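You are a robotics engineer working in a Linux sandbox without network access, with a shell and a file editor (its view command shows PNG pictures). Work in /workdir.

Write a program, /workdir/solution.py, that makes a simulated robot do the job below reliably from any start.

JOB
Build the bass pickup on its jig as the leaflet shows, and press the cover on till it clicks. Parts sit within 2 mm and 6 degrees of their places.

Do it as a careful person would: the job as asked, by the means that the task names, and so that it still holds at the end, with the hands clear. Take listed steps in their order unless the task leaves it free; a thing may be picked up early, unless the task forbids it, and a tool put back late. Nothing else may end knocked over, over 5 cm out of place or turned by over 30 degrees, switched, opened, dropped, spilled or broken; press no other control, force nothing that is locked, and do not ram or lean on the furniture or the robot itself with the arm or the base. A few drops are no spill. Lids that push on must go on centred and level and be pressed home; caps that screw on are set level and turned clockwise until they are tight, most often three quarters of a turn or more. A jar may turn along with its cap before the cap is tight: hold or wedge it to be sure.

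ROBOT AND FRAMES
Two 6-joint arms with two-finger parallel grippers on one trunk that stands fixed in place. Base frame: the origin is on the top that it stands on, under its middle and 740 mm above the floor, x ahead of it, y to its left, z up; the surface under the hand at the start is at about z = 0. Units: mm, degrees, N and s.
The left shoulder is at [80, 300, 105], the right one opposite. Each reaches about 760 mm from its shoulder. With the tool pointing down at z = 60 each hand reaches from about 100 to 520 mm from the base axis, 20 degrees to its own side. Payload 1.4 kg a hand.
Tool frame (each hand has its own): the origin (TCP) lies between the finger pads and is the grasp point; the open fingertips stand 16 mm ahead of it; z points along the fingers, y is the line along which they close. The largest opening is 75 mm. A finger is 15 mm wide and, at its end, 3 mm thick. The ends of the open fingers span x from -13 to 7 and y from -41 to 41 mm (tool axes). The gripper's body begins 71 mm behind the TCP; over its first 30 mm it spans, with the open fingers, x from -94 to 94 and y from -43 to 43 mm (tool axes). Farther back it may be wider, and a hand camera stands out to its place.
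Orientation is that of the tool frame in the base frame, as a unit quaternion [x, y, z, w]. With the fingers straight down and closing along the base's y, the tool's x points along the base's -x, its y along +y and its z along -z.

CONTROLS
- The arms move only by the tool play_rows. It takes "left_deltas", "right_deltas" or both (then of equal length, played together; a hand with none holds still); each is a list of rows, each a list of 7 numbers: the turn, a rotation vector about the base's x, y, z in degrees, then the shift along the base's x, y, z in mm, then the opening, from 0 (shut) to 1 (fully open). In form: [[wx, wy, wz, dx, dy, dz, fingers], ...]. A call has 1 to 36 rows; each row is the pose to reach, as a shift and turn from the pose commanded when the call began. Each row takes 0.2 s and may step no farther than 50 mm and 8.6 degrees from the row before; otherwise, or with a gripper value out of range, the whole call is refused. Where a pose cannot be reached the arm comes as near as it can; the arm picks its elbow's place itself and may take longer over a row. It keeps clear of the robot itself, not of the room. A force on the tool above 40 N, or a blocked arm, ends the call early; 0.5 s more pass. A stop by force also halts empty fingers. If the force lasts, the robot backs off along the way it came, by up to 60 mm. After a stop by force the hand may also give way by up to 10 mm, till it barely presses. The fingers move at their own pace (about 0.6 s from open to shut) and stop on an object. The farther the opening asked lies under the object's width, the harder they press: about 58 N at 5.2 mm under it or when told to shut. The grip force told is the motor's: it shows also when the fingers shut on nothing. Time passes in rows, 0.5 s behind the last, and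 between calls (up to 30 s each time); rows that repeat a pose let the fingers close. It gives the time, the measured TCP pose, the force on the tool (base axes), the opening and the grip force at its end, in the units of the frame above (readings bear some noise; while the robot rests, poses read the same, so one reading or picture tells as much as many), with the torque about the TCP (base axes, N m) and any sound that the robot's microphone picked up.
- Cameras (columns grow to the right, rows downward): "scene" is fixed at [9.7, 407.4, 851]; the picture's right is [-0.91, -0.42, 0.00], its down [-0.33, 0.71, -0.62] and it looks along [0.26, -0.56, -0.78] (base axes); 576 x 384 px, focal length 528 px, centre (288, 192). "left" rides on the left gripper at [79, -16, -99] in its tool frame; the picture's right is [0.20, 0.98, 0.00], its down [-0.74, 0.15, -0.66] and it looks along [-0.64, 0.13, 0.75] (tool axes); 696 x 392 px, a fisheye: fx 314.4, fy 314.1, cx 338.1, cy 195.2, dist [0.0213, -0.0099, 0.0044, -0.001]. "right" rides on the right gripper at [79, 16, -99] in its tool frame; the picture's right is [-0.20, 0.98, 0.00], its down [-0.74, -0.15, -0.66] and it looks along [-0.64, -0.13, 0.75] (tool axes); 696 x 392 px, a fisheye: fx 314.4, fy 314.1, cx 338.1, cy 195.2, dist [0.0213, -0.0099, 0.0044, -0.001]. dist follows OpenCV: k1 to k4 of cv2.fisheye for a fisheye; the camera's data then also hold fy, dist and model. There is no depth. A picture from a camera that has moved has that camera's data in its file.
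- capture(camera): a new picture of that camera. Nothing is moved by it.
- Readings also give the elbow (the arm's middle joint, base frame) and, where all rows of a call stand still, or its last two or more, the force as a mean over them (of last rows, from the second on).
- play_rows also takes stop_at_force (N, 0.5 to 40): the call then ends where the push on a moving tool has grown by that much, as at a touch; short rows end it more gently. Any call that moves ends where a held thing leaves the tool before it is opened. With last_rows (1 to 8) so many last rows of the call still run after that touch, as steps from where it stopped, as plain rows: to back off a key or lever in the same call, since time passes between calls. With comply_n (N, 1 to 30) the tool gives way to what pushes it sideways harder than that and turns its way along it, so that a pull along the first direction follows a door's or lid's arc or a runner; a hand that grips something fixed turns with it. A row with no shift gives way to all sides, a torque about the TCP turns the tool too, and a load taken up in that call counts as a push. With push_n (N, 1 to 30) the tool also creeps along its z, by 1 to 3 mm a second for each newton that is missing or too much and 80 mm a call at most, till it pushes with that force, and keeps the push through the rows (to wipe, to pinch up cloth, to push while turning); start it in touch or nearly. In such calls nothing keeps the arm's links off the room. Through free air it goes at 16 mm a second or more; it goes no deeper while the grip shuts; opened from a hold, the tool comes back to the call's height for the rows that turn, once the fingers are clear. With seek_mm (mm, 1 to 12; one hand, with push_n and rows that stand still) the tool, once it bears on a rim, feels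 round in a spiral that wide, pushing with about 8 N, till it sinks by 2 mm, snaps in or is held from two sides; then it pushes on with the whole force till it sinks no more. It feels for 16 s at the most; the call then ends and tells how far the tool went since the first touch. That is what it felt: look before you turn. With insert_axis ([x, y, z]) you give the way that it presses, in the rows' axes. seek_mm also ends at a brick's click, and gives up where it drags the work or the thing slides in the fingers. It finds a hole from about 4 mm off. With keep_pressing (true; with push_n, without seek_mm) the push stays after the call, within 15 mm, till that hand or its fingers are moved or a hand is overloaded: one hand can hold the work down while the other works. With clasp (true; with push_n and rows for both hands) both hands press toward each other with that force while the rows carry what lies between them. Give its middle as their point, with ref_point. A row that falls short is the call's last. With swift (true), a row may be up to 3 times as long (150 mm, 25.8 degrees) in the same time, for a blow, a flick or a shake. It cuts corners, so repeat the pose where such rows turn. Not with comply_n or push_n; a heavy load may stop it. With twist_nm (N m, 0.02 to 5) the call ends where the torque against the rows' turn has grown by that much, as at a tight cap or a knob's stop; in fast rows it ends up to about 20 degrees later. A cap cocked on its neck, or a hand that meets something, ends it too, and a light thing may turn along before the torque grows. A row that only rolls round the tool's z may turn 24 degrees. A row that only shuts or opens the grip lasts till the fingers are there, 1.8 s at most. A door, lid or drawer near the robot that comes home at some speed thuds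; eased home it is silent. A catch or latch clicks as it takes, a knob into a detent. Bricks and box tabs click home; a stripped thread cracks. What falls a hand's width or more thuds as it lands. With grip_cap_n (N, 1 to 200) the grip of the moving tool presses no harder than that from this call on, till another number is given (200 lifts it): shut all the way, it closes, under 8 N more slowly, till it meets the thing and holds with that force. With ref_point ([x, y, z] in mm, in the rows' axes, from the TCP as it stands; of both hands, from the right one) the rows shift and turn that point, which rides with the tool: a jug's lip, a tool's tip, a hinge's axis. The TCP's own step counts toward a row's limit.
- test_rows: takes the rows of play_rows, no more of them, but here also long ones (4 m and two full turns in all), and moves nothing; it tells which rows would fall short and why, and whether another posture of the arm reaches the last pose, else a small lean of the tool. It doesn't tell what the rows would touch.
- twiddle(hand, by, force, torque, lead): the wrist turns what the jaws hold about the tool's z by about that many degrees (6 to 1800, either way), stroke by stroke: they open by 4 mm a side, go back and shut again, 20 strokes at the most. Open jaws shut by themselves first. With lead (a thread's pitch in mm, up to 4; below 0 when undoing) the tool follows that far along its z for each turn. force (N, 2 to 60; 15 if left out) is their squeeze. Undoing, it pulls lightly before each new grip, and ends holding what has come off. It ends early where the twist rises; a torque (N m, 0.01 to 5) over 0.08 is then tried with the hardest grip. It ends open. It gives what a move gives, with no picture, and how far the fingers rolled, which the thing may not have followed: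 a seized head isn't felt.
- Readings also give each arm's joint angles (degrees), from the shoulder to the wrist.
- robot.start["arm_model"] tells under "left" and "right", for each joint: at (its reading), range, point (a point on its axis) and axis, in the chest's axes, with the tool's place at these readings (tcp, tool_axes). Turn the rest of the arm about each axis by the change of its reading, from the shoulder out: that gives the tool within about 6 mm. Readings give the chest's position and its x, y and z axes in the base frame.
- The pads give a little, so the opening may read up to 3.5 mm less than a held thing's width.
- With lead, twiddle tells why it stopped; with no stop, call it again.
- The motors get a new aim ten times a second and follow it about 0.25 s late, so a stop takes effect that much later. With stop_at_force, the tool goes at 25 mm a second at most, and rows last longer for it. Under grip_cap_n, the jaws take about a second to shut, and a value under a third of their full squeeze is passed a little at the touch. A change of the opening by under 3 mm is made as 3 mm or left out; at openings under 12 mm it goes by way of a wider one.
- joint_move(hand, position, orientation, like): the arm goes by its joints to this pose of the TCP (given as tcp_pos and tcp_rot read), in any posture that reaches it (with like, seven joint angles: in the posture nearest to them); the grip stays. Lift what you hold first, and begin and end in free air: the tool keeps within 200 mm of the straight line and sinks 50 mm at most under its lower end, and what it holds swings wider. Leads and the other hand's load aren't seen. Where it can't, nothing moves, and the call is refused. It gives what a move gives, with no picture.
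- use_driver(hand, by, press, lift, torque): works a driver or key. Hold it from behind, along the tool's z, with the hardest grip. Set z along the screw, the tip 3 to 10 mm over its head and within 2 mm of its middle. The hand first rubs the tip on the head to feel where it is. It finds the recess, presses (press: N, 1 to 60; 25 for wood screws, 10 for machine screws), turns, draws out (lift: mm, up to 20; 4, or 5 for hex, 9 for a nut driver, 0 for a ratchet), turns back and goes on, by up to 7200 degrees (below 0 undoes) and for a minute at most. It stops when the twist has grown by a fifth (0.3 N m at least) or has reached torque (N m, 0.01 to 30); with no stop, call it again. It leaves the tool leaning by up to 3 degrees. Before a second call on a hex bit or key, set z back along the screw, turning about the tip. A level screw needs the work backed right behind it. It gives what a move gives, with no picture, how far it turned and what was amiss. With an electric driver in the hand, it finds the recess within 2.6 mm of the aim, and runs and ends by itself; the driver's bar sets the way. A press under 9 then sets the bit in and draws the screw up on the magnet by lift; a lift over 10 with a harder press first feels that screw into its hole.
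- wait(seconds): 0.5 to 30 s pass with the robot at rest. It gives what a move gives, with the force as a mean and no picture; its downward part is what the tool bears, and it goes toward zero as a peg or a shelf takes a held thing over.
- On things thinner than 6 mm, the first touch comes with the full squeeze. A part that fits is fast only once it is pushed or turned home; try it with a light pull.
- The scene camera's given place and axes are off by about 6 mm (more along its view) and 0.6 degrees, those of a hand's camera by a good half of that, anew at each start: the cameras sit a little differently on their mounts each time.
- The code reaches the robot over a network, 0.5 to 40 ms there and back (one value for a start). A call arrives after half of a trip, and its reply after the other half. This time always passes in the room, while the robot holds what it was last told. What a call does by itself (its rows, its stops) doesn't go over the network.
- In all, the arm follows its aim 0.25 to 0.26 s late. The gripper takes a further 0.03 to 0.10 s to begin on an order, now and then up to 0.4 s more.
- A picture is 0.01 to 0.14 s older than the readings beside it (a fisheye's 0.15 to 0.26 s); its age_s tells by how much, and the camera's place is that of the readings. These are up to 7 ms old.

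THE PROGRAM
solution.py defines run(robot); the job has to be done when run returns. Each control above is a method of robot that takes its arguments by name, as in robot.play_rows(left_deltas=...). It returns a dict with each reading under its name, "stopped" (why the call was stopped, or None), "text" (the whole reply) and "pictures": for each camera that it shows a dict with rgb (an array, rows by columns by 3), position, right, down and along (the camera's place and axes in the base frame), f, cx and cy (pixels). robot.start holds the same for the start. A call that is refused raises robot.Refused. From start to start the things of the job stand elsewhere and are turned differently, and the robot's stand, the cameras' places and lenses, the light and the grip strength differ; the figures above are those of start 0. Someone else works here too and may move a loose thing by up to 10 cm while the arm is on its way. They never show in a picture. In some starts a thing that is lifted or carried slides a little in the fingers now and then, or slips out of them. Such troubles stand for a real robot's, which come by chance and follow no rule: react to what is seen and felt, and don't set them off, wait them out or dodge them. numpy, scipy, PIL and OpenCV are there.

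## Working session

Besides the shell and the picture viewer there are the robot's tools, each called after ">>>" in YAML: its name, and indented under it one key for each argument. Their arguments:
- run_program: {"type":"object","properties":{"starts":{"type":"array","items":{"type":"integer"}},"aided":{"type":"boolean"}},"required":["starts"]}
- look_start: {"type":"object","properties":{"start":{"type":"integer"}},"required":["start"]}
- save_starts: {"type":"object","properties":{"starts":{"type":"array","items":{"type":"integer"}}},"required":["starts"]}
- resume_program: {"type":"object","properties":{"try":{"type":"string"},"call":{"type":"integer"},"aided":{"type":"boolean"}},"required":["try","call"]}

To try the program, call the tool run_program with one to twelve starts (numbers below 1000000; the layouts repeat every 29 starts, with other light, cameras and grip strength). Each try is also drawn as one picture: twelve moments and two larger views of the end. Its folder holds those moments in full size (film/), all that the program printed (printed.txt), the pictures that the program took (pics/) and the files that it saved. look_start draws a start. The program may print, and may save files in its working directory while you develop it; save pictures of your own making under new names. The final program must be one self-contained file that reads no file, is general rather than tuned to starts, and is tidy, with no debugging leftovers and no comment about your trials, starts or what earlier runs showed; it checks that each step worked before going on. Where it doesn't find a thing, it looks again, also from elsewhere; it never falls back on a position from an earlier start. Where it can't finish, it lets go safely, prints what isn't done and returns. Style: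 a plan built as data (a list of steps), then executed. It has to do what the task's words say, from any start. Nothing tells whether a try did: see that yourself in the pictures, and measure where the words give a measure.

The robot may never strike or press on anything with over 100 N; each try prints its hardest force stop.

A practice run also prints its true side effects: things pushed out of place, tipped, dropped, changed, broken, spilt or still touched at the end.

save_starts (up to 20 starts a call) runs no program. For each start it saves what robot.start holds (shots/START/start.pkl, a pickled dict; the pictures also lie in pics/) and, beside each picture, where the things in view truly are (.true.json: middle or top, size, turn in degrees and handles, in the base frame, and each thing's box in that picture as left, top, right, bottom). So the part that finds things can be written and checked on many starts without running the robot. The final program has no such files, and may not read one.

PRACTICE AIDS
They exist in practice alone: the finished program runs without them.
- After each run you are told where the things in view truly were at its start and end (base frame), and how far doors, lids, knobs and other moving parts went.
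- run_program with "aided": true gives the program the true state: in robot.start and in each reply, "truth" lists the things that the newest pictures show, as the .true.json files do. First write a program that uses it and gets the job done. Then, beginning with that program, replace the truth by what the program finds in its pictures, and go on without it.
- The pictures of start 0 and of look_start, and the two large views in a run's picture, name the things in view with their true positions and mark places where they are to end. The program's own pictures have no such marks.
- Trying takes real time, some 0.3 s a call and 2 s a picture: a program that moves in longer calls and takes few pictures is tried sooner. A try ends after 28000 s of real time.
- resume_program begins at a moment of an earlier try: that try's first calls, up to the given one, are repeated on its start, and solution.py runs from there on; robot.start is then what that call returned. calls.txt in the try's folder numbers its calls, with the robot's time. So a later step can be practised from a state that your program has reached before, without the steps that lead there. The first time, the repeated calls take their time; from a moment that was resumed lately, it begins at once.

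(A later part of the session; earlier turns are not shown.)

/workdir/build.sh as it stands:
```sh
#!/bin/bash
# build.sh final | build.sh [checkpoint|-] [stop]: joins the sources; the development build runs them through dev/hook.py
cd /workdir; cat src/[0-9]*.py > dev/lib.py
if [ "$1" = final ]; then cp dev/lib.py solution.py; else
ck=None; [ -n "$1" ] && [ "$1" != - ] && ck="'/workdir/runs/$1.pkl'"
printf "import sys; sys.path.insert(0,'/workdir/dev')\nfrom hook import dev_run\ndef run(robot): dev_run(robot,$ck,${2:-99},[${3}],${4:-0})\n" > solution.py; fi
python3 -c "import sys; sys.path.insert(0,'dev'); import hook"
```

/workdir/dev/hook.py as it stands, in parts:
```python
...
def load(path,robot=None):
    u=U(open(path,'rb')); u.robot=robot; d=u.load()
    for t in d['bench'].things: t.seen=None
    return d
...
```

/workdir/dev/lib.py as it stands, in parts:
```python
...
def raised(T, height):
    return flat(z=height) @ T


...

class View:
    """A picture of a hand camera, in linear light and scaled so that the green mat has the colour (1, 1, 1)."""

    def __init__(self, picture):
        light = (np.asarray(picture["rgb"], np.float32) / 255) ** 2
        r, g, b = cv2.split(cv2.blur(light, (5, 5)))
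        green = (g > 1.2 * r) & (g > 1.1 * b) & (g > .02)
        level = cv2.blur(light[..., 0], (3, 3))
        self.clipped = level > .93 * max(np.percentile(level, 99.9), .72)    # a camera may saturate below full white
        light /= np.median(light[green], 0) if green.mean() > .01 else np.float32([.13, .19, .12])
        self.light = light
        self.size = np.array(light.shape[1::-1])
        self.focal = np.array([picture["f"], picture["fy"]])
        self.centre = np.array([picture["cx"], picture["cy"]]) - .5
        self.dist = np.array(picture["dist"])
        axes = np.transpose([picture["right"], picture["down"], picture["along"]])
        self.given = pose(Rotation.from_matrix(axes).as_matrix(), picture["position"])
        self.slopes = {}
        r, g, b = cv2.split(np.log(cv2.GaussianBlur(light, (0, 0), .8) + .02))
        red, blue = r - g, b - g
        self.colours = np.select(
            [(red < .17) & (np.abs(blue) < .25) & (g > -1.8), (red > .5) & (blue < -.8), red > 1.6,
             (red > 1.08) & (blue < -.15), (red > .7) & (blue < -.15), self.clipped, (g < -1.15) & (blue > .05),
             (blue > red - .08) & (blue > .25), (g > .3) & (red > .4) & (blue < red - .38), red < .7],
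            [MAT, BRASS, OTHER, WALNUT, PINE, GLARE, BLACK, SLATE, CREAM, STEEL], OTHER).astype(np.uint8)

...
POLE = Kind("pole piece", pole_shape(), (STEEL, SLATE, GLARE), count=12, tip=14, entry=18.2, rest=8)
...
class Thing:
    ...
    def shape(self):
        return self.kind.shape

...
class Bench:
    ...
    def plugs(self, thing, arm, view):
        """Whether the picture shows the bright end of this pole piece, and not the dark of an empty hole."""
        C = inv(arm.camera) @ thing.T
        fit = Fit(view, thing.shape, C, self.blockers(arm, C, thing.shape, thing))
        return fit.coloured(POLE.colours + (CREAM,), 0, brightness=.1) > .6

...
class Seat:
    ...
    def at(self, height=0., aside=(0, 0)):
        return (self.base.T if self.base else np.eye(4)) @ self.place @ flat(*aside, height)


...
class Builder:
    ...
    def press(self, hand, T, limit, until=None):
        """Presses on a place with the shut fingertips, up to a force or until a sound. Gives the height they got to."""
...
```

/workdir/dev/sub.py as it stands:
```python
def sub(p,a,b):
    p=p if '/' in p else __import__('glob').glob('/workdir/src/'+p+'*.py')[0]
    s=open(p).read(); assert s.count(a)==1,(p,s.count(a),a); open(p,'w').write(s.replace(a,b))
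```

```bash
cd /workdir; sed -n 331,600p src/70_builder.py; cat dev/hook.py dev/sheet.py dev/precover.py
```

```text
            hand.grip(grasp.opening)
            self.bench.forget(thing)
            raise Mishap(f"the fingers have missed the {thing.kind.name}")
        self.bench.attach(thing, hand)
        hand.go(hand.within_reach(raised(hand.tool, 25)), pace=8)
        self.inspect(thing, hand)

    def inspect(self, thing, hand):
        """Makes sure that the thing is still in the fingers, and sees how it lies there."""
        if not self.holds(thing, hand):
            raise Mishap(f"the {thing.kind.name} has slipped out")
        self.look(hand)

    def lower(self, thing, seat, twin, aside, till, free_lag):
        """Lowers the held thing in line with its seat, down to a height or till it bears. Gives the height reached."""
        hand = thing.holder
        for step in range(40):
            height = (inv(seat.at()) @ hand.tool @ thing.T @ inv(twin))[2, 3]
            if height < till or hand.lag > free_lag + 8:
                break
            if height > seat.entry - 1:
                goal = seat.at(height, aside) @ twin @ inv(thing.T)
                astray = hand.miss(goal, thing.shape.size[0] / 2 + 15) > .6 + .03 * step
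                down = 2.5 if height > seat.entry + 5 else .3 if astray and height < seat.entry + 2.5 else 1.5
                hand.follow([raised(hand.nudge(goal, .6), -down)], pace=2)
            else:
                hand.follow([raised(hand.aim, -3.5)], pace=1.5)
        return height

    def put(self, thing, seat, twin):
        """Carries the held thing to the seat, lowers it in and lets go."""
        def tool(height, aside=(0, 0)):
            return seat.at(height, aside) @ twin @ inv(thing.T)
        hand = thing.holder
        hand.travel(hand.within_reach(tool(seat.entry + 19)), self.cruise(hand))
        self.inspect(thing, hand)
        for aside in np.array([(0, 0), (0, 0), (1, 0), (-1, 0), (0, 1), (0, -1)]):
            hand.follow([hand.nudge(hand.within_reach(tool(seat.entry + 10, aside)))], pace=5)
            if seat.base:
                self.lower(thing, seat, twin, aside, seat.entry + 6, hand.lag)
                self.inspect(thing, hand)
            free_lag = hand.lag
            height = self.lower(thing, seat, twin, aside, seat.rest - 3, free_lag)
            if seat.base and thing.kind is not POLE and (height > seat.rest + 1.5 or thing.kind is BAR):
                hand.wiggle(3.5)
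                height = self.lower(thing, seat, twin, aside, seat.rest - 3, free_lag + 2)
            if height < seat.rest + 2.5 or not seat.base:
                break
            if thing.kind is POLE and abs(height - seat.entry) < 4:
                self.bench.touch(thing, seat.base, seat.entry - height)
            hand.go(hand.within_reach(tool(seat.entry + 16)), pace=5)
        else:
            raise Mishap(f"the {thing.kind.name} doesn't go in")
        hand.follow([raised(hand.aim, 6)])
        hand.grip(min(thing.breadth(thing.T) + 6, OPEN))
        self.bench.detach(thing)
        self.clue = thing.middle
        hand.go(hand.within_reach(backed(hand.tool, thing.points[:, 2].max() - apply(hand.tool, TIP)[2] + 14)), pace=8)
        if not seat.base:
            if thing.kind is POLE or thing.fallen:
                self.bench.forget(thing)
            self.overlook(hand, self.clue)

    def set_aside(self, things):
        """Moves one of the things to a handy, free place."""
        if not any(self.move(t, seat) for t in things for seat in self.planner.resting_places(t, t.middle)):
            self.bench.forget(things[0])
            raise Mishap(f"no hand gets at the {things[0].kind.name}")

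    def put_away(self, thing):
        for seat in self.planner.resting_places(thing, self.clue):
            twin = self.choose_twin(thing, seat)
            if twin is not None:
                return self.put(thing, seat, twin)
        raise Failure(f"there is no place for the {thing.kind.name}")

    def recover(self):
        """Empties the hands after a mishap, has a look at the place and finds what has fallen."""
        for hand in self.hands:
            thing = self.bench.held(hand)
            if thing:
                self.clue = apply(hand.tool, thing.middle)
            if thing and self.holds(thing, hand):
                self.put_away(thing)
            elif thing:
                self.bench.forget(thing)
                kind = upright(thing.kind)
                self.clue = self.clue * (1, 1, 0) + 10 * UP
                self.slipped_near_work |= kind is POLE and np.linalg.norm(self.clue - self.work["jig"].middle) < 120
                self.search(kind, self.bench.all(kind, kind.fallen), wide=kind is not POLE)
            elif not hand.parked:
                self.overlook(hand, self.clue)

    def press(self, hand, T, limit, until=None):
        """Presses on a place with the shut fingertips, up to a force or until a sound. Gives the height they got to."""
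        tool = hand.within_reach(raised(flat(*T[:3, 3], hand.chain.bearing(T[:3, 3])) @ pinch(0, 0, 0, 0), 8))
        hand.opening = 0
        hand.travel(hand.within_reach(raised(tool, 10)), self.cruise(hand))
        hand.settle(tool, 1.2)
        free = hand.force[2]
        for _ in range(30):
            level = raised(tool, hand.tool[2, 3] - tool[2, 3])
            hand.follow([raised(hand.nudge(level, .5), -5)], pace=2)
            if hand.force[2] - free > limit or np.linalg.norm(hand.force) > 36 or until and until():
                break
        height = (hand.tool - tool)[2, 3] + T[2, 3] + 8
        hand.go(hand.within_reach(raised(tool, 12)), pace=10)
        return height

    def seated(self, thing, seat, hand, twin):
        """Whether a part that was just let go sits in its seat."""
        if thing.kind is POLE:
            return self.sunk(thing, seat, hand)
        height, lean = (4.2, 6) if thing.kind is COVER else (1.5, 2.5)
        for side in range(3):
            if side:
                self.overlook(hand, seat.at()[:3, 3], side - 1)
            self.look(hand)
            off = twist_of(inv(seat.at() @ twin) @ thing.T)
            if thing.seen and off[5] < height and np.hypot(*off[3:5]) < 1.5 and np.linalg.norm(off[:3]) < lean * DEG:
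                return True
        return False

    def sunk(self, thing, seat, hand):
        """Whether a pole piece fills its hole. If it stands high or is too faint to measure, it is pressed home."""
        length = POLE.shape.size[2]
        for side in range(2):
            self.bench.tie(thing, seat.base, seat.place, spread(.3, (.2, .2, 2)))
            if side:
                self.overlook(hand, seat.at()[:3, 3], side)
            view = self.look(hand)
            measured = self.bench.track(thing, hand, view)
            if self.bench.plugs(thing, hand, view):
                if measured and (thing.T - seat.at())[2, 3] < 1.5:
                    return True
                if -3.7 < self.press(hand, raised(thing.T, length), 12) - seat.at(length)[2, 3] < 1:
                    self.bench.tie(thing, seat.base, seat.place, spread(.3, .3))
                    return True
        self.bench.forget(thing)
        return False

    def filled(self, seat):
        """Whether a pole piece has got into this seat unnoticed."""
        thing, hand = Thing(POLE, seat.at()), self.planner.nearest_hand(seat.at()[:3, 3])
        self.overlook(hand, thing.middle)
        thing.built = True
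        self.bench.add(thing, FIT_ERROR)
        return self.sunk(thing, seat, hand)

    # ---- the steps: each gives True once it is done, and is called again till then

    def survey(self):
        for hand in self.hands:
            self.look(hand)
            for view in VIEWS:
                T = self.viewpoint(hand, *view)
                if all(abs(T[1, 3] - jig.middle[1]) < 430 for jig in self.bench.all(JIG)):
                    self.look_from(hand, T)
            self.park()
        self.bench.ground.find_walls(self.robot.start["left_tcp_pos"][0] + 20)
        self.work["jig"] = self.search(JIG)[0]
        self.clue = self.work["jig"].middle
        return True

    def strays(self):
        """The loose things on the jig; a base plate comes last, as the others may lie on it."""
        jig = self.work["jig"].solids[:1]
        things = [t for t in self.bench.things if t.loose and gap(t.points * (1, 1, 0), jig) < 1]
        return sorted(things, key=lambda t: t.kind is PLATE)

    def clear_jig(self):
        return all(t.kind is PLATE for t in self.strays()) or self.set_aside(self.strays())

    def fit(self, name, kind, base, place):
        seat = Seat(kind, self.work[base], place)
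        strays = [t for t in self.strays() if t.hits > 1 and upright(t.kind) in self.bench.lost]
        if len(strays) > 1:
            return self.set_aside(strays)
        if kind is POLE and (self.slipped_near_work or name in self.begun) and not strays and self.filled(seat):
            return True
        self.begun.add(name)
        things = strays or sorted(self.search(kind), key=lambda t: np.linalg.norm(t.middle - seat.at()[:3, 3]))
        for thing in things:
            outcome = thing.kind is kind and not thing.lying and self.move(thing, seat)
            if outcome:
                thing.built = True
                thing.built = thing.sits = self.seated(thing, seat, *outcome)
                if not thing.built:
                    raise Mishap(f"the {name} doesn't sit right")
                self.work[name] = thing
                return True
        return self.set_aside(things)

    def snap(self, name):
        def heard():
            return any("snap" in sound or "click" in sound for sound in hand.sounds)
        cover = self.work[name]
        hand = self.planner.nearest_hand(cover.middle)
        self.park(but=hand)
        hand.travel(hand.within_reach(raised(hand.tool, 1)), HIGH if hand.parked else 0)
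        hand.parked = False
        self.press(hand, raised(cover.T, cover.shape.size[2]), 40, heard)
        if not heard():
            raise Mishap("the cover doesn't click")
        return True

    def retire(self):
        self.park()
        return True

    def carry_out(self, action, arguments):
        troubled = False
        for _ in range(ATTEMPTS):
            try:
                if troubled:
                    self.recover()
                troubled = False
                if getattr(self, action)(*arguments):
                    return
            except TROUBLES as trouble:
                troubled = True
                print(f"Trying again: {trouble}.")
        raise Failure("it didn't work in several attempts")

    def let_go(self):
        """Sets down what is held, in a free place or else right below the hand, and takes the hands away."""
        with contextlib.suppress(Failure, *TROUBLES):
            self.recover()
        for hand in self.hands:
            if thing := self.bench.held(hand):
                with contextlib.suppress(*TROUBLES):
                    height = apply(hand.tool, thing.points)[:, 2].min()
                    hand.follow([raised(hand.aim, -height)], pace=5, stop_at_force=15)
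                with contextlib.suppress(*TROUBLES):
                    hand.grip(min(hand.width + 10, OPEN))
        with contextlib.suppress(*TROUBLES):
            self.park()


def make_plan():
    """The steps of the leaflet: what each is for, the Builder's method and its arguments."""
    coils = {"first coil": 15, "second coil": -15}
    poles = itertools.product(coils, (-28.5, -9.5, 9.5, 28.5))
    return [
        ("find the jig and the parts", "survey", ()),
        ("clear the jig", "clear_jig", ()),
        ("set the base plate on the jig's pins", "fit", ("base plate", PLATE, "jig", flat(z=20.2))),
        ("lay the bar between the studs", "fit", ("bar", BAR, "base plate", flat(z=2.3))),
        *((f"set the {name} on its posts", "fit", (name, COIL, "base plate", flat(0, y, 9.1)))
          for name, y in coils.items()),
        *((f"put in pole piece {n}", "fit", (f"pole piece {n}", POLE, coil, flat(x, 0, -6.4)))
          for n, (coil, x) in enumerate(poles, 1)),
        ("set the cover on", "fit", ("cover", COVER, "base plate", flat(z=2.3))),
        ("press the cover till it clicks", "snap", ("cover",)),
        ("take the hands clear", "retire", ()),
    ]


def run(robot):
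    builder, plan = Builder(robot), make_plan()
    for index, (_, action, arguments) in enumerate(plan):
        try:
            builder.carry_out(action, arguments)
        except Failure as failure:
            builder.let_go()
            print(f"Stopped, as {failure}. Not done: {'; '.join(step[0] for step in plan[index:])}.")
            return
    print("The pickup is built and its cover has clicked.")
# development wrapper: logs, drawn views and checkpoints round the real program
import sys,pickle,os,time,re,traceback
from viz import *
import lib
class Rec:
    def __init__(s,r): s.r=r; s.start=r.start; s.Refused=r.Refused; s.log=[]; s.last={}
    def __getattr__(s,n):
        def f(**kw):
            r=s.last=getattr(s.r,n)(**kw); s.log.append((n,kw,{k:v for k,v in r.items() if k not in('pictures','truth')}))
            if r.get('heard') or r.get('stopped'): note('  HEARD',r.get('heard'),'STOP',r.get('stopped'),[round(np.linalg.norm(r[h+'_ft_force']),1) for h in('left','right')])
            for k in r:
                if 'out of reach' in k: note('  SHORT',str(r[k])[:90])
                if 'fall short' in k: note('  TEST',len(kw.get('left_deltas') or kw['right_deltas']),str(r[k])[:90])
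            return r
        return f
LOG=None; CUR=None; CHAOS=(); SEED=0
def note(*a):
    global LOG
    LOG=LOG or open('dev.txt','w'); print(CUR.n if CUR else 0,*a,file=LOG,flush=True)
def err(A,B):
    t=twist_of(inv(A)@B); return np.r_[t[3:],t[:3]/DEG].round(1)
class P(pickle.Pickler):
    def persistent_id(s,o): return ('kind',o.name) if isinstance(o,Kind) else ('shape',next((k.name for k in KINDS if k.shape is o),None)) if isinstance(o,Shape) else ('robot',0) if isinstance(o,Rec) else ('none',0) if isinstance(o,Fit) else None
class U(pickle.Unpickler):
    def persistent_load(s,p):
        k=next((k for k in KINDS if k.name==p[1]),None); return {'kind':k,'shape':k and k.shape,'robot':s.robot,'none':None}[p[0]]
def load(path,robot=None):
    u=U(open(path,'rb')); u.robot=robot; d=u.load()
    for t in d['bench'].things: t.seen=None
    return d
class X(Builder):
    base=0; step=0; truth=None; slipped_near_work=False; begun=set()
    def press(s,h,T,*a):
        z=super().press(h,T,*a); note('  PRESSED',round(z,1),'aimed',round(T[2,3],1)); return z
    def save(s,name):
        d={k:v for k,v in s.__dict__.items() if k not in('shots',)}; d['base']=s.n; P(open(name+'.pkl','wb')).dump(d)
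    @property
    def now(s): return next((r['time'] for _,_,r in s.robot.log[::-1] if 'time' in r),s.robot.start.get('time'))
    @property
    def n(s): return s.base+len(s.robot.log)
    def look(s,h):
        if s.n>s.__dict__.get('n0',s.n)+420: raise TimeoutError('step too long')
        t0=time.process_time(); before=set(s.bench.things); import io; b=io.BytesIO(); P(b).dump({k:v for k,v in s.__dict__.items() if k!='shots'})
        v=super().look(h); r=s.robot.last; s.truth=r.get('truth'); p=r['pictures'][h.side]
        fits=[t for t in s.bench.things if t.fit is not None and t.fit.view is v]
        cv2.imwrite(f'v{s.n:03d}.jpg',draw(p['rgb'],[t.fit for t in fits],2,text=f'{s.n}')[...,::-1],[1,88])
        import gzip; pickle.dump(dict(n=s.n,pic=p,side=h.side,truth=s.truth,state=b.getvalue()),gzip.open(f's{s.n:03d}.pkl','wb',1))
        one=lambda t:f"{t.kind.name[:4]}@{t.middle[0]:.0f},{t.middle[1]:.0f},{t.middle[2]:.0f}"+(f"t{tilt(t.T):.0f}" if tilt(t.T)>2 else '')
        note(f'  look {h.side[0]} {time.process_time()-t0:.1f}s',' '.join(f"{'*' if t.holder else ''}{t.kind.name[:2]}{t.fit.share*100:.0f}{'' if t.seen else '!' if t.seen is False else '?'}" for t in fits),*['+'+one(t) for t in s.bench.things if t not in before],*['-'+one(t) for t in before if t not in s.bench.things])
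        return v
    def true(s,kind,near):
        L=[t for t in s.truth or [] if kind.name[-3:] in t['name'] and 'leaf' not in t['name'] and 'bridge' not in t['name']]
        return [(t['centre'],t['yaw'],t['tilt']) for t in sorted(L,key=lambda t:np.linalg.norm(t['centre']-near))[:1]]
    def take(s,t,g):
        note(f'TAKE {t.kind.name} {t.middle.round()} t{tilt(t.T):.0f} {g.hand.side} r{g.hand.distance(t.middle):.0f} grip',g.grip[:3,3].round(),(rotvec(g.grip@DOWN)/DEG).round(),g.opening)
        super().take(t,g); note('  held w',g.hand.width,err(inv(g.grip),t.T))
    def lower(s,t,seat,twin,aside,till,*a):
        h=t.holder; tr=[]; f=h.follow
        def follow(*a,**k): f(*a,**k); tr.append(np.r_[(inv(seat.at())@h.tool@t.T@inv(twin))[:3,3],h.lag])
        h.follow=follow
        try: z=super().lower(t,seat,twin,aside,till,*a)
        finally: del h.follow
        note('  lower',aside,' '.join('%.1f,%.1f,%.1f/%.0f'%tuple(x) for x in tr),'F',h.force[2]); return z
    def put(s,t,seat,twin):
        note('PUT',t.kind.name,'on',seat.base.kind.name if seat.base else seat.at()[:2,3])
        if seat.base and s.step in CHAOS and s.step not in s.__dict__.setdefault('dropped',[]):
            s.dropped.append(s.step); h=t.holder; dice=np.random.default_rng(int(abs(h.read[0,3])*1000)+s.step+SEED)
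            def send(control,rows,**o):
                del h.send; k=int(dice.integers(1,max(len(rows)-1,2))); w=min((h.width+9)/OPEN,1)
                rows=[r[:6]+[w] if i>=k else r for i,r in enumerate(rows)][:k+3]; r=h.send(control,rows,**o)
                for x in s.hands: x.note(r)
                h.aim=h.read; h.opening=0; h.play([h.aim]*4); s.lastdrop=t.kind; note('DROP',t.kind.name,k,len(rows)); raise Mishap('dropped on purpose')
            h.send=send
        return super().put(t,seat,twin)
    def seated(s,t,seat,h,twin):
        ok=super().seated(t,seat,h,twin); note('  SEATED' if ok else '  NOT SEATED',t.seen,t.fit and round(t.fit.share,2),err(seat.at()@twin,t.T),s.true(t.kind,t.middle)); return ok
    def recover(s):
        s.save(f'r{s.n}'); note('RECOVER',f't{s.now}'); super().recover(); k=s.__dict__.pop('lastdrop',None)
        if k: note('LANDED',k.name,s.true(k,s.clue),'found',[(t.middle.round().tolist(),round(tilt(t.T))) for t in s.bench.all(k,k.fallen) if t.loose and np.linalg.norm(t.middle-s.clue)<130])
    def carry_out(s,action,args):
        s.n0=s.n; s.save(f'c{s.n}'); note('STEP',s.step,action,args[:1],f't{s.now}')
        try:
            if s.__dict__.pop('resume_recover',0):
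                try: s.recover()
                except Mishap as m: note('PRINT','Trying again:',m)
            super().carry_out(action,args)
        except (Failure,KeyError) as e:
            if not CHAOS: raise
            note('PRINT','Trying again: FAILED',e)
        s.step+=1
        if action=='survey': note(describe(s.bench))
def find_ck(start):
    import glob
    best=[]
    for d in sorted(glob.glob('/workdir/runs/*/dev.txt'))[::-1][:60]:
        for p in glob.glob(d[:-7]+'[cr][0-9]*.pkl'):
            H=load(p)['hands']; e=[np.linalg.norm((h.read@h.mounts[-1])[:3,3]-start['pictures'][h.side]['position']) for h in H if h.mounts and h.side in start.get('pictures',{})]
            if 'left_tcp_pos' in start: e.append(max(np.linalg.norm(h.read[:3,3]-start[h.side+'_tcp_pos']) for h in H))
            best.append((min(e+[99])+.01*('/r' in p[14:]),p))
        if best and min(best)[0]<.25: break
    note('RESUME',min(best),list(start),start.get('time'))
    return min(best)[1]
def dev_run(robot,ck=None,stop=99,chaos=(),seed=0):
    global CUR,CHAOS,SEED
    if not ck and robot.start.get('time',1)>0: ck=find_ck(robot.start); print(ck[14:])
    CHAOS,SEED=chaos,seed
    robot=Rec(robot); x=X(robot) if not ck else X.__new__(X)
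    if ck:
        x.__dict__.update(load(ck,robot)); x.resume_recover='/r' in ck[14:]
    CUR=x; plan=make_plan()[x.step:stop]; t0=time.time()
    def pr(*a): note('PRINT',*a); ('Trying' in str(a[0])) or print(x.n,*[str(v)[:60] for v in a])
    lib.print=pr; lib.Builder=lambda r:x; lib.make_plan=lambda:plan
    try: lib.run(robot)
    except Exception as e: note('CRASH',traceback.format_exc().replace('\n',' | ')); print('CRASH',repr(e)[:80])
    finally: pickle.dump(robot.log,open('log.pkl','wb')); note('END',round(time.time()-t0),'s real')
# sheet.py RUN_start cols scale first last [step]: the program's own pictures
import sys,glob,cv2,numpy as np
r,s=sys.argv[1].split('_'); d=f'/workdir/runs/{int(r):03d}_start{s}'; cols,sc=int(sys.argv[2]),float(sys.argv[3])
ps=sorted(glob.glob(d+'/pics/*.png'),key=lambda p:int(p.split('/')[-1].split('_')[0]))
ps=[p for p in ps if 'scene' not in p][int(sys.argv[4]):int(sys.argv[5]):int(sys.argv[6]) if len(sys.argv)>6 else 1]; ims=[]
for p in ps:
    im=cv2.resize(cv2.imread(p)[::-1,::-1],None,fx=sc,fy=sc,interpolation=cv2.INTER_AREA); cv2.putText(im,p.split('/')[-1][:-4],(5,15),0,.5,(0,255,255),1); ims.append(im)
while len(ims)%cols: ims.append(ims[0]*0)
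cv2.imwrite('/workdir/tmp/a.png',np.vstack([np.hstack(ims[i:i+cols]) for i in range(0,len(ims),cols)])); print(len(glob.glob(d+'/pics/*.png')))
# precover.py RUN_start ...: a hand picture that shows the gap between the coils, and the last one, of the cover
import sys,glob,cv2,json,numpy as np
cells=[]
for a in sys.argv[1:]:
    r,s=a.split('_'); d=f'/workdir/runs/{int(r):03d}_start{s}'; ps=sorted(glob.glob(d+'/pics/*.png'),key=lambda p:int(p.split('/')[-1].split('_')[0]))
    def score(p):
        im=cv2.blur(cv2.imread(p),(3,3))[::-1,::-1][150:392,200:500].astype(int); b,g,r=im.transpose(2,0,1)
        cream=((r>120)&(g>.85*r)&(b>.55*r)&(b<.92*r)&(g<r)).astype(np.uint8)
        between=cv2.morphologyEx(cream,cv2.MORPH_CLOSE,np.ones((35,35),np.uint8))>cream
        return (between&(b>=r)&(b>=g)&(b>35)&(b<110)).sum()
    best=max(ps[len(ps)//2:-5],key=score)
    ims=[cv2.imread(best)[::-1,::-1][132:392,170:520].copy(),cv2.imread(ps[-1])[::-1,::-1][100:360,170:520].copy()]
    cv2.putText(ims[0],s,(5,20),0,.7,(0,255,255),2); cells.append(np.hstack(ims))
if len(cells)%2: cells.append(cells[0]*0)
cv2.imwrite('/workdir/tmp/b.png',np.vstack([np.hstack(cells[i:i+2]) for i in range(0,len(cells),2)]))
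```

```bash
cd /workdir; cat runs/040_start177/printed.txt | head -40; ls runs/040_start177/pics | head -20; cat > tmp/cast.py <<'E'
import sys,glob,cv2,numpy as np
rows=[]
for d in sorted(glob.glob('/workdir/runs/0[34]*_start*')):
    for side in ('left','right'):
        ps=sorted(glob.glob(d+f'/pics/*{side}.png'))[:8]
        if len(ps)<3: continue
        fr=[];ra=[]
        for p in ps:
            light=(cv2.imread(p)[...,::-1].astype(np.float32)/255)**2
            r,g,b=cv2.split(cv2.blur(light,(5,5)))
            green=(g>1.2*r)&(g>1.1*b)&(g>.02); fr.append(green.mean())
            loose=(g>.95*r)&(g>1.1*b)&(g>.02)
            ra.append(np.r_[np.median(g[loose]/r[loose]),np.median(g[loose]/b[loose]),np.median(g[loose]),loose.mean()])
        rows.append((np.median(ra,0).round(2).tolist(),round(float(np.median(fr)),3),d[14:],side))
rows.sort()
for r in rows[:14]+rows[-4:]: print(r)
print(len(rows))
rows.sort(key=lambda r:r[0][1])
for r in rows[:6]+rows[-4:]: print(r)
E
python3 tmp/cast.py
```

```text
solution.py:849: RuntimeWarning: overflow encountered in multiply
  self.depth = cv2.distanceTransform(1 - (self.bare | self.covered), cv2.DIST_L2, 5) * self.CELL
Trying again: the pole piece isn't where it was.
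Trying again: the fingers have missed the pole piece.
Trying again: the coil isn't where it was.
Trying again: the pole piece 1 doesn't sit right.
Trying again: the pole piece doesn't go in.
Trying again: the pole piece doesn't go in.
Trying again: the fingers have missed the pole piece.
Trying again: the pole piece doesn't go in.
Trying again: the pole piece doesn't go in.
Trying again: the pole piece doesn't go in.
Trying again: the pole piece doesn't go in.
Trying again: the pole piece doesn't go in.
Trying again: the pole piece doesn't go in.
Trying again: the pole piece doesn't go in.
Trying again: the pole piece isn't where it was.
Stopped, as it didn't work in several attempts. Not done: put in pole piece 1; put in pole piece 2; put in pole piece 3; put in pole piece 4; put in pole piece 5; put in pole piece 6; put in pole piece 7; put in pole piece 8; set the cover on; press the cover till it clicks; take the hands clear.
000_left.json
000_left.png
000_right.json
000_right.png
000_scene.json
000_scene.png
001_left.json
001_left.png
003_left.json
003_left.png
006_left.json
006_left.png
008_left.json
008_left.png
011_left.json
011_left.png
013_left.json
013_left.png
016_left.json
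016_left.png
([1.13, 1.95, 0.23, 0.45], 0.007, '040_start177', 'left')
([1.27, 1.73, 0.23, 0.52], 0.455, '035_start150', 'left')
([1.29, 1.73, 0.17, 0.42], 0.381, '035_start150', 'right')
([1.32, 1.72, 0.26, 0.46], 0.407, '037_start167', 'right')
([1.32, 1.72, 0.26, 0.46], 0.409, '038_start167', 'right')
([1.32, 1.89, 0.12, 0.44], 0.422, '037_start170', 'left')
([1.34, 1.62, 0.21, 0.4], 0.384, '033_start127', 'right')
([1.34, 1.74, 0.3, 0.52], 0.461, '037_start167', 'left')
([1.34, 1.74, 0.3, 0.52], 0.461, '038_start167', 'left')
([1.34, 1.75, 0.23, 0.43], 0.401, '040_start177', 'right')
([1.34, 1.83, 0.18, 0.46], 0.439, '032_start120', 'left')
([1.35, 1.71, 0.24, 0.49], 0.421, '032_start115', 'right')
([1.35, 1.82, 0.17, 0.48], 0.464, '033_start130', 'left')
([1.37, 1.71, 0.19, 0.46], 0.443, '037_start170', 'right')
([1.77, 1.32, 0.33, 0.54], 0.412, '036_start160', 'right')
([1.81, 1.33, 0.15, 0.5], 0.449, '033_start125', 'right')
([1.83, 1.36, 0.23, 0.55], 0.477, '032_start113', 'left')
([1.86, 1.4, 0.13, 0.54], 0.442, '032_start113', 'right')
172
([1.7, 1.29, 0.16, 0.5], 0.482, '033_start125', 'left')
([1.77, 1.32, 0.33, 0.54], 0.412, '036_start160', 'right')
([1.42, 1.33, 0.21, 0.43], 0.408, '030_start106', 'right')
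([1.81, 1.33, 0.15, 0.5], 0.449, '033_start125', 'right')
([1.7, 1.34, 0.16, 0.44], 0.417, '032_start121', 'right')
([1.61, 1.35, 0.19, 0.46], 0.442, '030_start101', 'right')
([1.32, 1.89, 0.12, 0.44], 0.422, '037_start170', 'left')
([1.51, 1.91, 0.12, 0.45], 0.431, '034_start144', 'right')
([1.13, 1.95, 0.23, 0.45], 0.007, '040_start177', 'left')
([1.43, 1.96, 0.15, 0.46], 0.448, '030_start103', 'right')
```

```bash
cd /workdir; cp -r src src_040; cat > tmp/cast2.py <<'E'
import sys,glob,cv2,numpy as np
from multiprocessing import Pool
def old(light):
    r,g,b=cv2.split(cv2.blur(light,(5,5)))
    green=(g>1.2*r)&(g>1.1*b)&(g>.02)
    return np.median(light[green],0) if green.mean()>.01 else np.float32([.13,.19,.12]),green.mean()
def new(light):
    r,g,b=cv2.split(cv2.blur(light,(5,5))+1e-4)
    green=(g*g>1.45*r*b)&(g>.85*r)&(g>b)&(g>.02)
    if green.mean()<.01: return np.float32([.13,.19,.12]),0
    green&=g/r>.8*np.percentile((g/r)[green],80)
    return np.median(light[green],0),green.mean()
def one(p):
    light=(cv2.imread(p)[...,::-1].astype(np.float32)/255)**2
    (a,fa),(b,fb)=old(light),new(light)
    out=[]
    for cast in ((1.3,1,.8),(.8,1,1.25)):
        c,_=new(np.minimum(light*np.float32(cast),1)); out.append(np.abs(np.log(c/np.float32(cast)/b)).max())
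    return np.abs(np.log(a/b)).max(),fa,fb,*out,p[14:]
ps=[p for d in sorted(glob.glob('/workdir/runs/0[34]*_start*')) for p in sorted(glob.glob(d+'/pics/*t.png'))[::5]]
print(len(ps))
with Pool(4) as P: R=P.map(one,ps,20)
R2=[r for r in R if 'start177' not in r[-1]]
print(np.percentile([r[0] for r in R2],[50,90,99,100]),'min frac',min(r[2] for r in R))
for r in sorted(R2)[-8:]: print(np.round(r[:-1],3),r[-1])
for k in (3,4):
    print(np.percentile([r[k] for r in R2],[50,90,99,100]))
    for r in sorted(R2,key=lambda r:r[k])[-4:]: print(np.round(r[:-1],3),r[-1])
E
nproc; time python3 tmp/cast2.py
```

```text
2
2030
[0.         0.02339206 0.03100837 0.05063562] min frac 0.1609965106732348
[0.034 0.361 0.354 0.    0.   ] 030_start102/pics/464_left.png
[0.036 0.573 0.552 0.    0.   ] 037_start166/pics/309_left.png
[0.037 0.523 0.518 0.    0.   ] 033_start117/pics/046_right.png
[0.039 0.565 0.559 0.    0.   ] 034_start144/pics/046_right.png
[0.039 0.521 0.481 0.    0.015] 036_start160/pics/033_right.png
[0.047 0.523 0.554 0.024 0.   ] 035_start150/pics/615_left.png
[0.047 0.345 0.304 0.    0.018] 032_start113/pics/490_left.png
[0.051 0.41  0.388 0.    0.   ] 037_start166/pics/054_left.png
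[0.         0.01731623 0.04534702 0.19474833]
[0.023 0.311 0.347 0.092 0.   ] 035_start150/pics/918_left.png
[0.019 0.359 0.365 0.1   0.   ] 032_start115/pics/425_right.png
[0.022 0.377 0.383 0.107 0.   ] 034_start141/pics/049_left.png
[0.023 0.322 0.33  0.195 0.   ] 037_start167/pics/753_left.png
[0.00000000e+00 1.19209275e-07 1.95123141e-02 9.87854302e-02]
[0.    0.457 0.451 0.    0.049] 033_start125/pics/008_left.png
[0.026 0.507 0.483 0.    0.053] 033_start125/pics/450_right.png
[0.021 0.483 0.475 0.    0.087] 033_start125/pics/000_left.png
[0.021 0.431 0.426 0.    0.099] 033_start125/pics/021_left.png
real	1m0.636s
user	1m36.213s
sys	0m17.681s
```

```bash
cd /workdir; cat dev/sub.py; python3 - <<'E'
import sys; sys.path.insert(0,'dev')
from sub import sub
sub('30','''class View:
    """A picture of a hand camera, in linear light and scaled so that the green mat has the colour (1, 1, 1)."""

    def __init__(self, picture):
        light = (np.asarray(picture["rgb"], np.float32) / 255) ** 2
        r, g, b = cv2.split(cv2.blur(light, (5, 5)))
        green = (g > 1.2 * r) & (g > 1.1 * b) & (g > .02)
''','''def mat_colour(light):
    """The colour of the greenest large area, whatever the camera's colour cast."""
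    r, g, b = cv2.split(cv2.blur(light, (5, 5)) + 1e-4)
    green = (g * g > 1.45 * r * b) & (g > .85 * r) & (g > b) & (g > .02)
    if green.mean() < .01:
        return np.float32([.13, .19, .12])
    return np.median(light[green & (g / r > .8 * np.percentile((g / r)[green], 80))], 0)


class View:
    """A picture of a hand camera, in linear light and scaled so that the green mat has the colour (1, 1, 1)."""

    def __init__(self, picture):
        light = (np.asarray(picture["rgb"], np.float32) / 255) ** 2
''')
sub('30','''        light /= np.median(light[green], 0) if green.mean() > .01 else np.float32([.13, .19, .12])
        self.light = light
''','''        self.light = light = light / mat_colour(light)
''')
sub('50','''        self.depth = cv2.distanceTransform(1 - (self.bare | self.covered), cv2.DIST_L2, 5) * self.CELL
''','''        self.depth = cv2.distanceTransform(1 - (self.bare | self.covered), cv2.DIST_L2, 5).clip(0, 500) * self.CELL
''')
sub('70','''        """Whether a pole piece fills its hole. If it stands high or is too faint to measure, it is pressed home."""
        length = POLE.shape.size[2]
''','''        """Whether a pole piece fills its hole. If it stands high or is too faint to measure, it is pressed home."""
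        length, just_put_in = POLE.shape.size[2], thing.hits > 0
''')
sub('70','''            if self.bench.plugs(thing, hand, view):
                if measured and (thing.T - seat.at())[2, 3] < 1.5:
                    return True
                if -3.7 < self.press(hand, raised(thing.T, length), 12) - seat.at(length)[2, 3] < 1:
''','''            shows = self.bench.plugs(thing, hand, view)
            if shows and measured and (thing.T - seat.at())[2, 3] < 1.5:
                return True
            if shows or side and just_put_in:
                if -3.7 < self.press(hand, raised(thing.T, length), 12) - seat.at(length)[2, 3] < 1:
''')
E
diff -r src_040 src; cat dev/resurvey.py | head -60; ./build.sh - 99
```

```text
def sub(p,a,b):
    p=p if '/' in p else __import__('glob').glob('/workdir/src/'+p+'*.py')[0]
    s=open(p).read(); assert s.count(a)==1,(p,s.count(a),a); open(p,'w').write(s.replace(a,b))
diff -r src_040/30_pictures.py src/30_pictures.py
9a10,18
> def mat_colour(light):
>     """The colour of the greenest large area, whatever the camera's colour cast."""
>     r, g, b = cv2.split(cv2.blur(light, (5, 5)) + 1e-4)
>     green = (g * g > 1.45 * r * b) & (g > .85 * r) & (g > b) & (g > .02)
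>     if green.mean() < .01:
>         return np.float32([.13, .19, .12])
>     return np.median(light[green & (g / r > .8 * np.percentile((g / r)[green], 80))], 0)
> 
> 
15,16d23
<         r, g, b = cv2.split(cv2.blur(light, (5, 5)))
<         green = (g > 1.2 * r) & (g > 1.1 * b) & (g > .02)
19,20c26
<         light /= np.median(light[green], 0) if green.mean() > .01 else np.float32([.13, .19, .12])
<         self.light = light
---
>         self.light = light = light / mat_colour(light)
diff -r src_040/50_bench.py src/50_bench.py
125c125
<         self.depth = cv2.distanceTransform(1 - (self.bare | self.covered), cv2.DIST_L2, 5) * self.CELL
---
>         self.depth = cv2.distanceTransform(1 - (self.bare | self.covered), cv2.DIST_L2, 5).clip(0, 500) * self.CELL
diff -r src_040/70_builder.py src/70_builder.py
456c456
<         length = POLE.shape.size[2]
---
>         length, just_put_in = POLE.shape.size[2], thing.hits > 0
463,465c463,466
<             if self.bench.plugs(thing, hand, view):
<                 if measured and (thing.T - seat.at())[2, 3] < 1.5:
<                     return True
---
>             shows = self.bench.plugs(thing, hand, view)
>             if shows and measured and (thing.T - seat.at())[2, 3] < 1.5:
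>                 return True
>             if shows or side and just_put_in:
# resurvey.py: replays the recorded surveys with the present code, and tells which pole pieces on the jig are missed
import sys,gzip,pickle,io,glob,os
os.environ['OMP_NUM_THREADS']=os.environ['OPENBLAS_NUM_THREADS']='1'
sys.path.insert(0,'/workdir/dev')
from hook import *
cv2.setNumThreads(1)
class Done(Exception): pass
class Replay:
    class Refused(Exception): pass
    start={'left_tcp_pos':[399.]}
    def __init__(s,d): s.d,s.log,s.n,s.truth=d,pickle.load(open(d+'/log.pkl','rb')),0,{}
    def __getattr__(s,name):
        def f(**kw):
            if s.n>=len(s.log) or s.log[s.n][0]!=name: raise Done
            r=dict(s.log[s.n][2]); s.n+=1
            if name=='capture':
                p=pickle.load(gzip.open(f'{s.d}/s{s.n:03d}.pkl')); r['pictures']={p['side']:p['pic']}
                for x in p['truth'] or []: s.truth[x['name'],tuple(np.round(np.array(x['centre'])/4))]=x
            return r
        return f
def one(d):
    R=Replay(d); b=Builder.__new__(Builder); b.__dict__.update(load(d+'/c0.pkl',R))
    try: b.survey()
    except Done: return d,None
    T=[x for x in R.truth.values() if 'pole' in x['name']]; K=[t for t in b.bench.all(POLE)]
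    if not T or not K: return d,None
    P=np.array([x['centre'] for x in T]); Q=np.array([t.middle for t in K]); D=cdist(Q,P)
    off=np.median([Q[i]-P[D[i].argmin()] for i in range(len(Q)) if D[i].min()<30],0)*(1,1,0); D=cdist(Q-off,P); st=b.strays()
    on=[(P[j].round().tolist(),round(D[:,j].min()),K[D[:,j].argmin()].hits,K[D[:,j].argmin()] in st) for j in range(len(P)) if abs(P[j,2]-20)<3]
    hits={k.name:[t.hits for t in b.bench.all(k)] for k in KINDS[:7]}
    return d,dict(hits=hits,ph=sum(t.hits for t,e in zip(K,D.min(1)) if e<14),on=on,found=int((D.min(0)<14).sum()),true=len(P),false=int((D.min(1)>14).sum()))
if __name__=='__main__':
    from multiprocessing import Pool
    ds=[d for a in sys.argv[1:] for d in sorted(glob.glob(f'/workdir/runs/{a}*')) if os.path.exists(d+'/c0.pkl') and os.path.exists(d+'/log.pkl')]
    res=[(d,r) for d,r in Pool(os.cpu_count()).map(one,ds) if r]
    on=[(d[14:],o) for d,r in res for o in r['on']]
    for d,o in on:
        if o[1]>8 or o[2]<4 or not o[3]: print(d,o)
    print(len(res),'surveys; on the jig',len(on),'missed',sum(o[1]>14 or not o[3] for _,o in on),'; all',*[(k,sum(r[k] for _,r in res)) for k in('true','found','false','ph')])
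    for k in KINDS[:7]: print(k.name,'hits',sum(sum(r['hits'][k.name]) for _,r in res),'weak',[(d[14:].replace('_start','_'),r['hits'][k.name]) for d,r in res if len(r['hits'][k.name])<k.count or min(r['hits'][k.name])<2])
```

```bash
cd /workdir; cat > tmp/cls.py <<'E'
import sys,glob,cv2,json,numpy as np
sys.path.insert(0,'/workdir/dev'); import lib
pal=np.array([(0,110,0),(230,190,120),(110,60,20),(255,220,0),(255,255,200),(0,0,0),(70,80,140),(190,190,200),(255,0,255),(0,255,255)],np.uint8)
cells=[]
for p in sys.argv[1:]:
    d=json.load(open(p[:-3]+'json')); d['rgb']=cv2.imread(p)[...,::-1]
    v=lib.View(d); cells.append(np.hstack([d['rgb'][::-1,::-1],pal[v.colours][::-1,::-1]]))
cv2.imwrite('/workdir/tmp/a.png',np.vstack(cells)[...,::-1])
E
python3 tmp/cls.py runs/040_start177/pics/{006,011,324}_left.png
```

```text
(no output)
```

View /workdir/tmp/a.png

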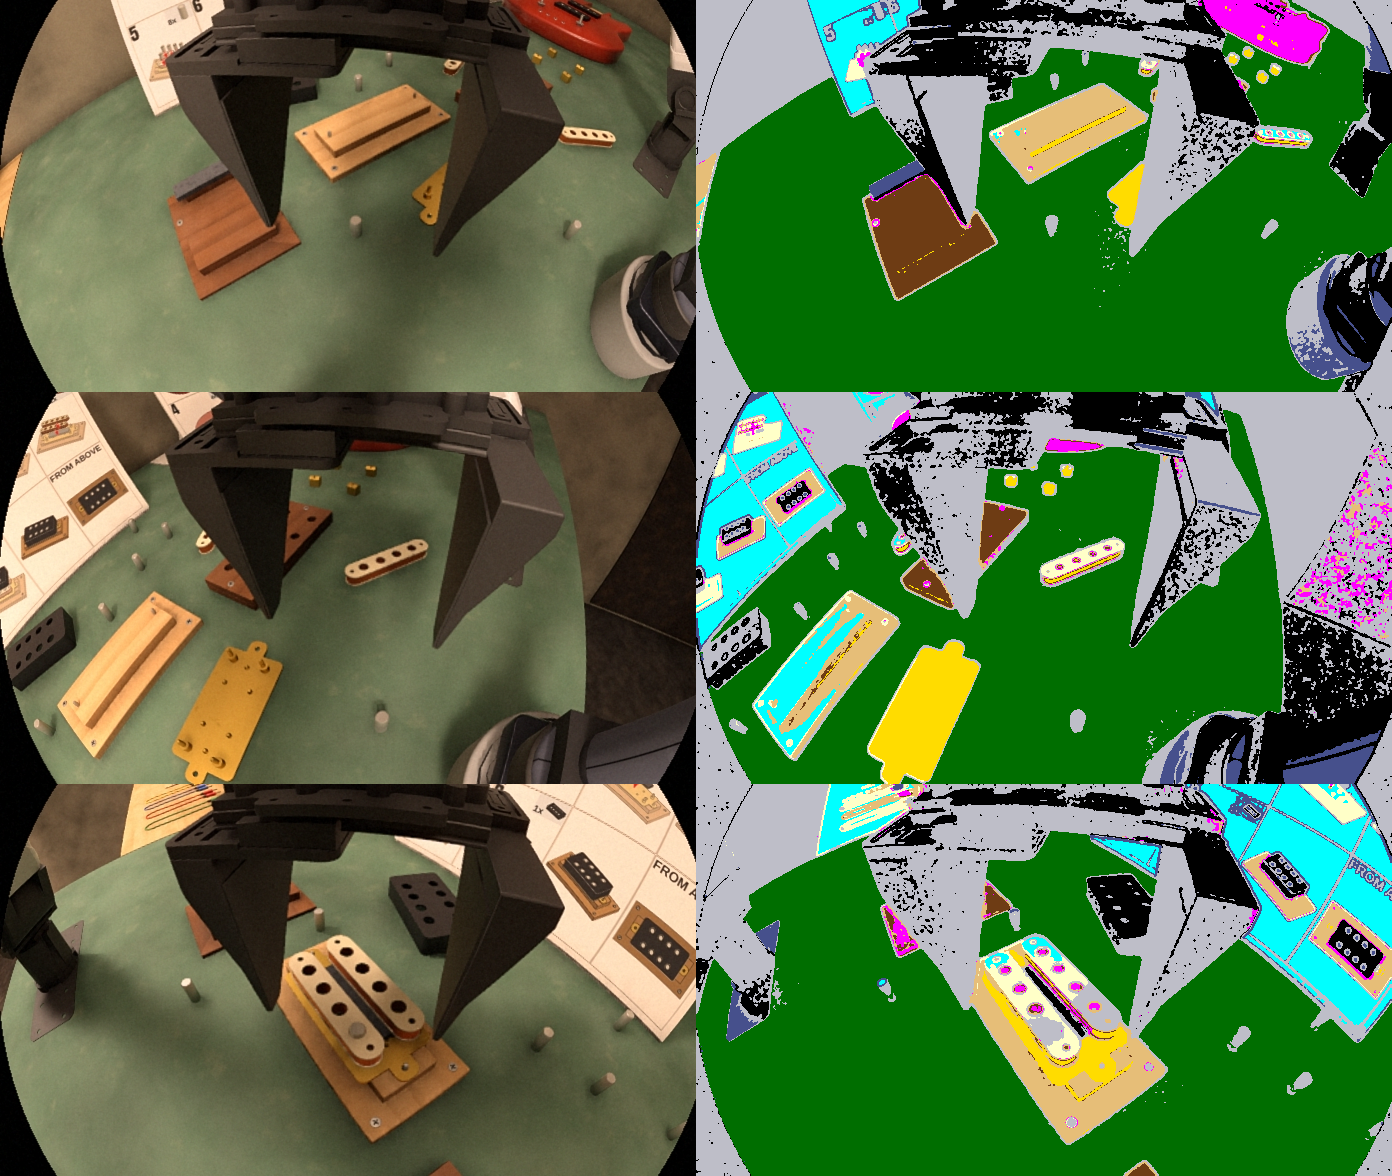

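```bash
cd /workdir; time python3 dev/resurvey.py 032 033 034 035 038 039; python3 dev/precover.py 40_172 40_173 40_174 40_175 40_176 40_178 40_179 40_180 40_181 40_186 40_196
```

```text
multiprocessing.pool.RemoteTraceback: 
"""
Traceback (most recent call last):
  File "/workdir/dev/resurvey.py", line 23, in one
    try: b.survey()
         ~~~~~~~~^^
  File "/workdir/dev/lib.py", line 1894, in survey
    self.look_from(hand, T)
    ~~~~~~~~~~~~~~^^^^^^^^^
  File "/workdir/dev/lib.py", line 1594, in look_from
    hand.travel(T, HIGH if hand.parked else height)
    ~~~~~~~~~~~^^^^^^^^^^^^^^^^^^^^^^^^^^^^^^^^^^^^
  File "/workdir/dev/lib.py", line 1405, in travel
    raise Mishap(f"the {self.side} arm doesn't get there")
lib.Mishap: the right arm doesn't get there
"""

The above exception was the direct cause of the following exception:

Traceback (most recent call last):
  File "/workdir/dev/resurvey.py", line 35, in <module>
    res=[(d,r) for d,r in Pool(os.cpu_count()).map(one,ds) if r]
                          ~~~~~~~~~~~~~~~~~~~~~~~~^^^^^^^^
lib.Mishap: the right arm doesn't get there

real	3m5.254s
user	5m31.772s
sys	0m1.613s
```

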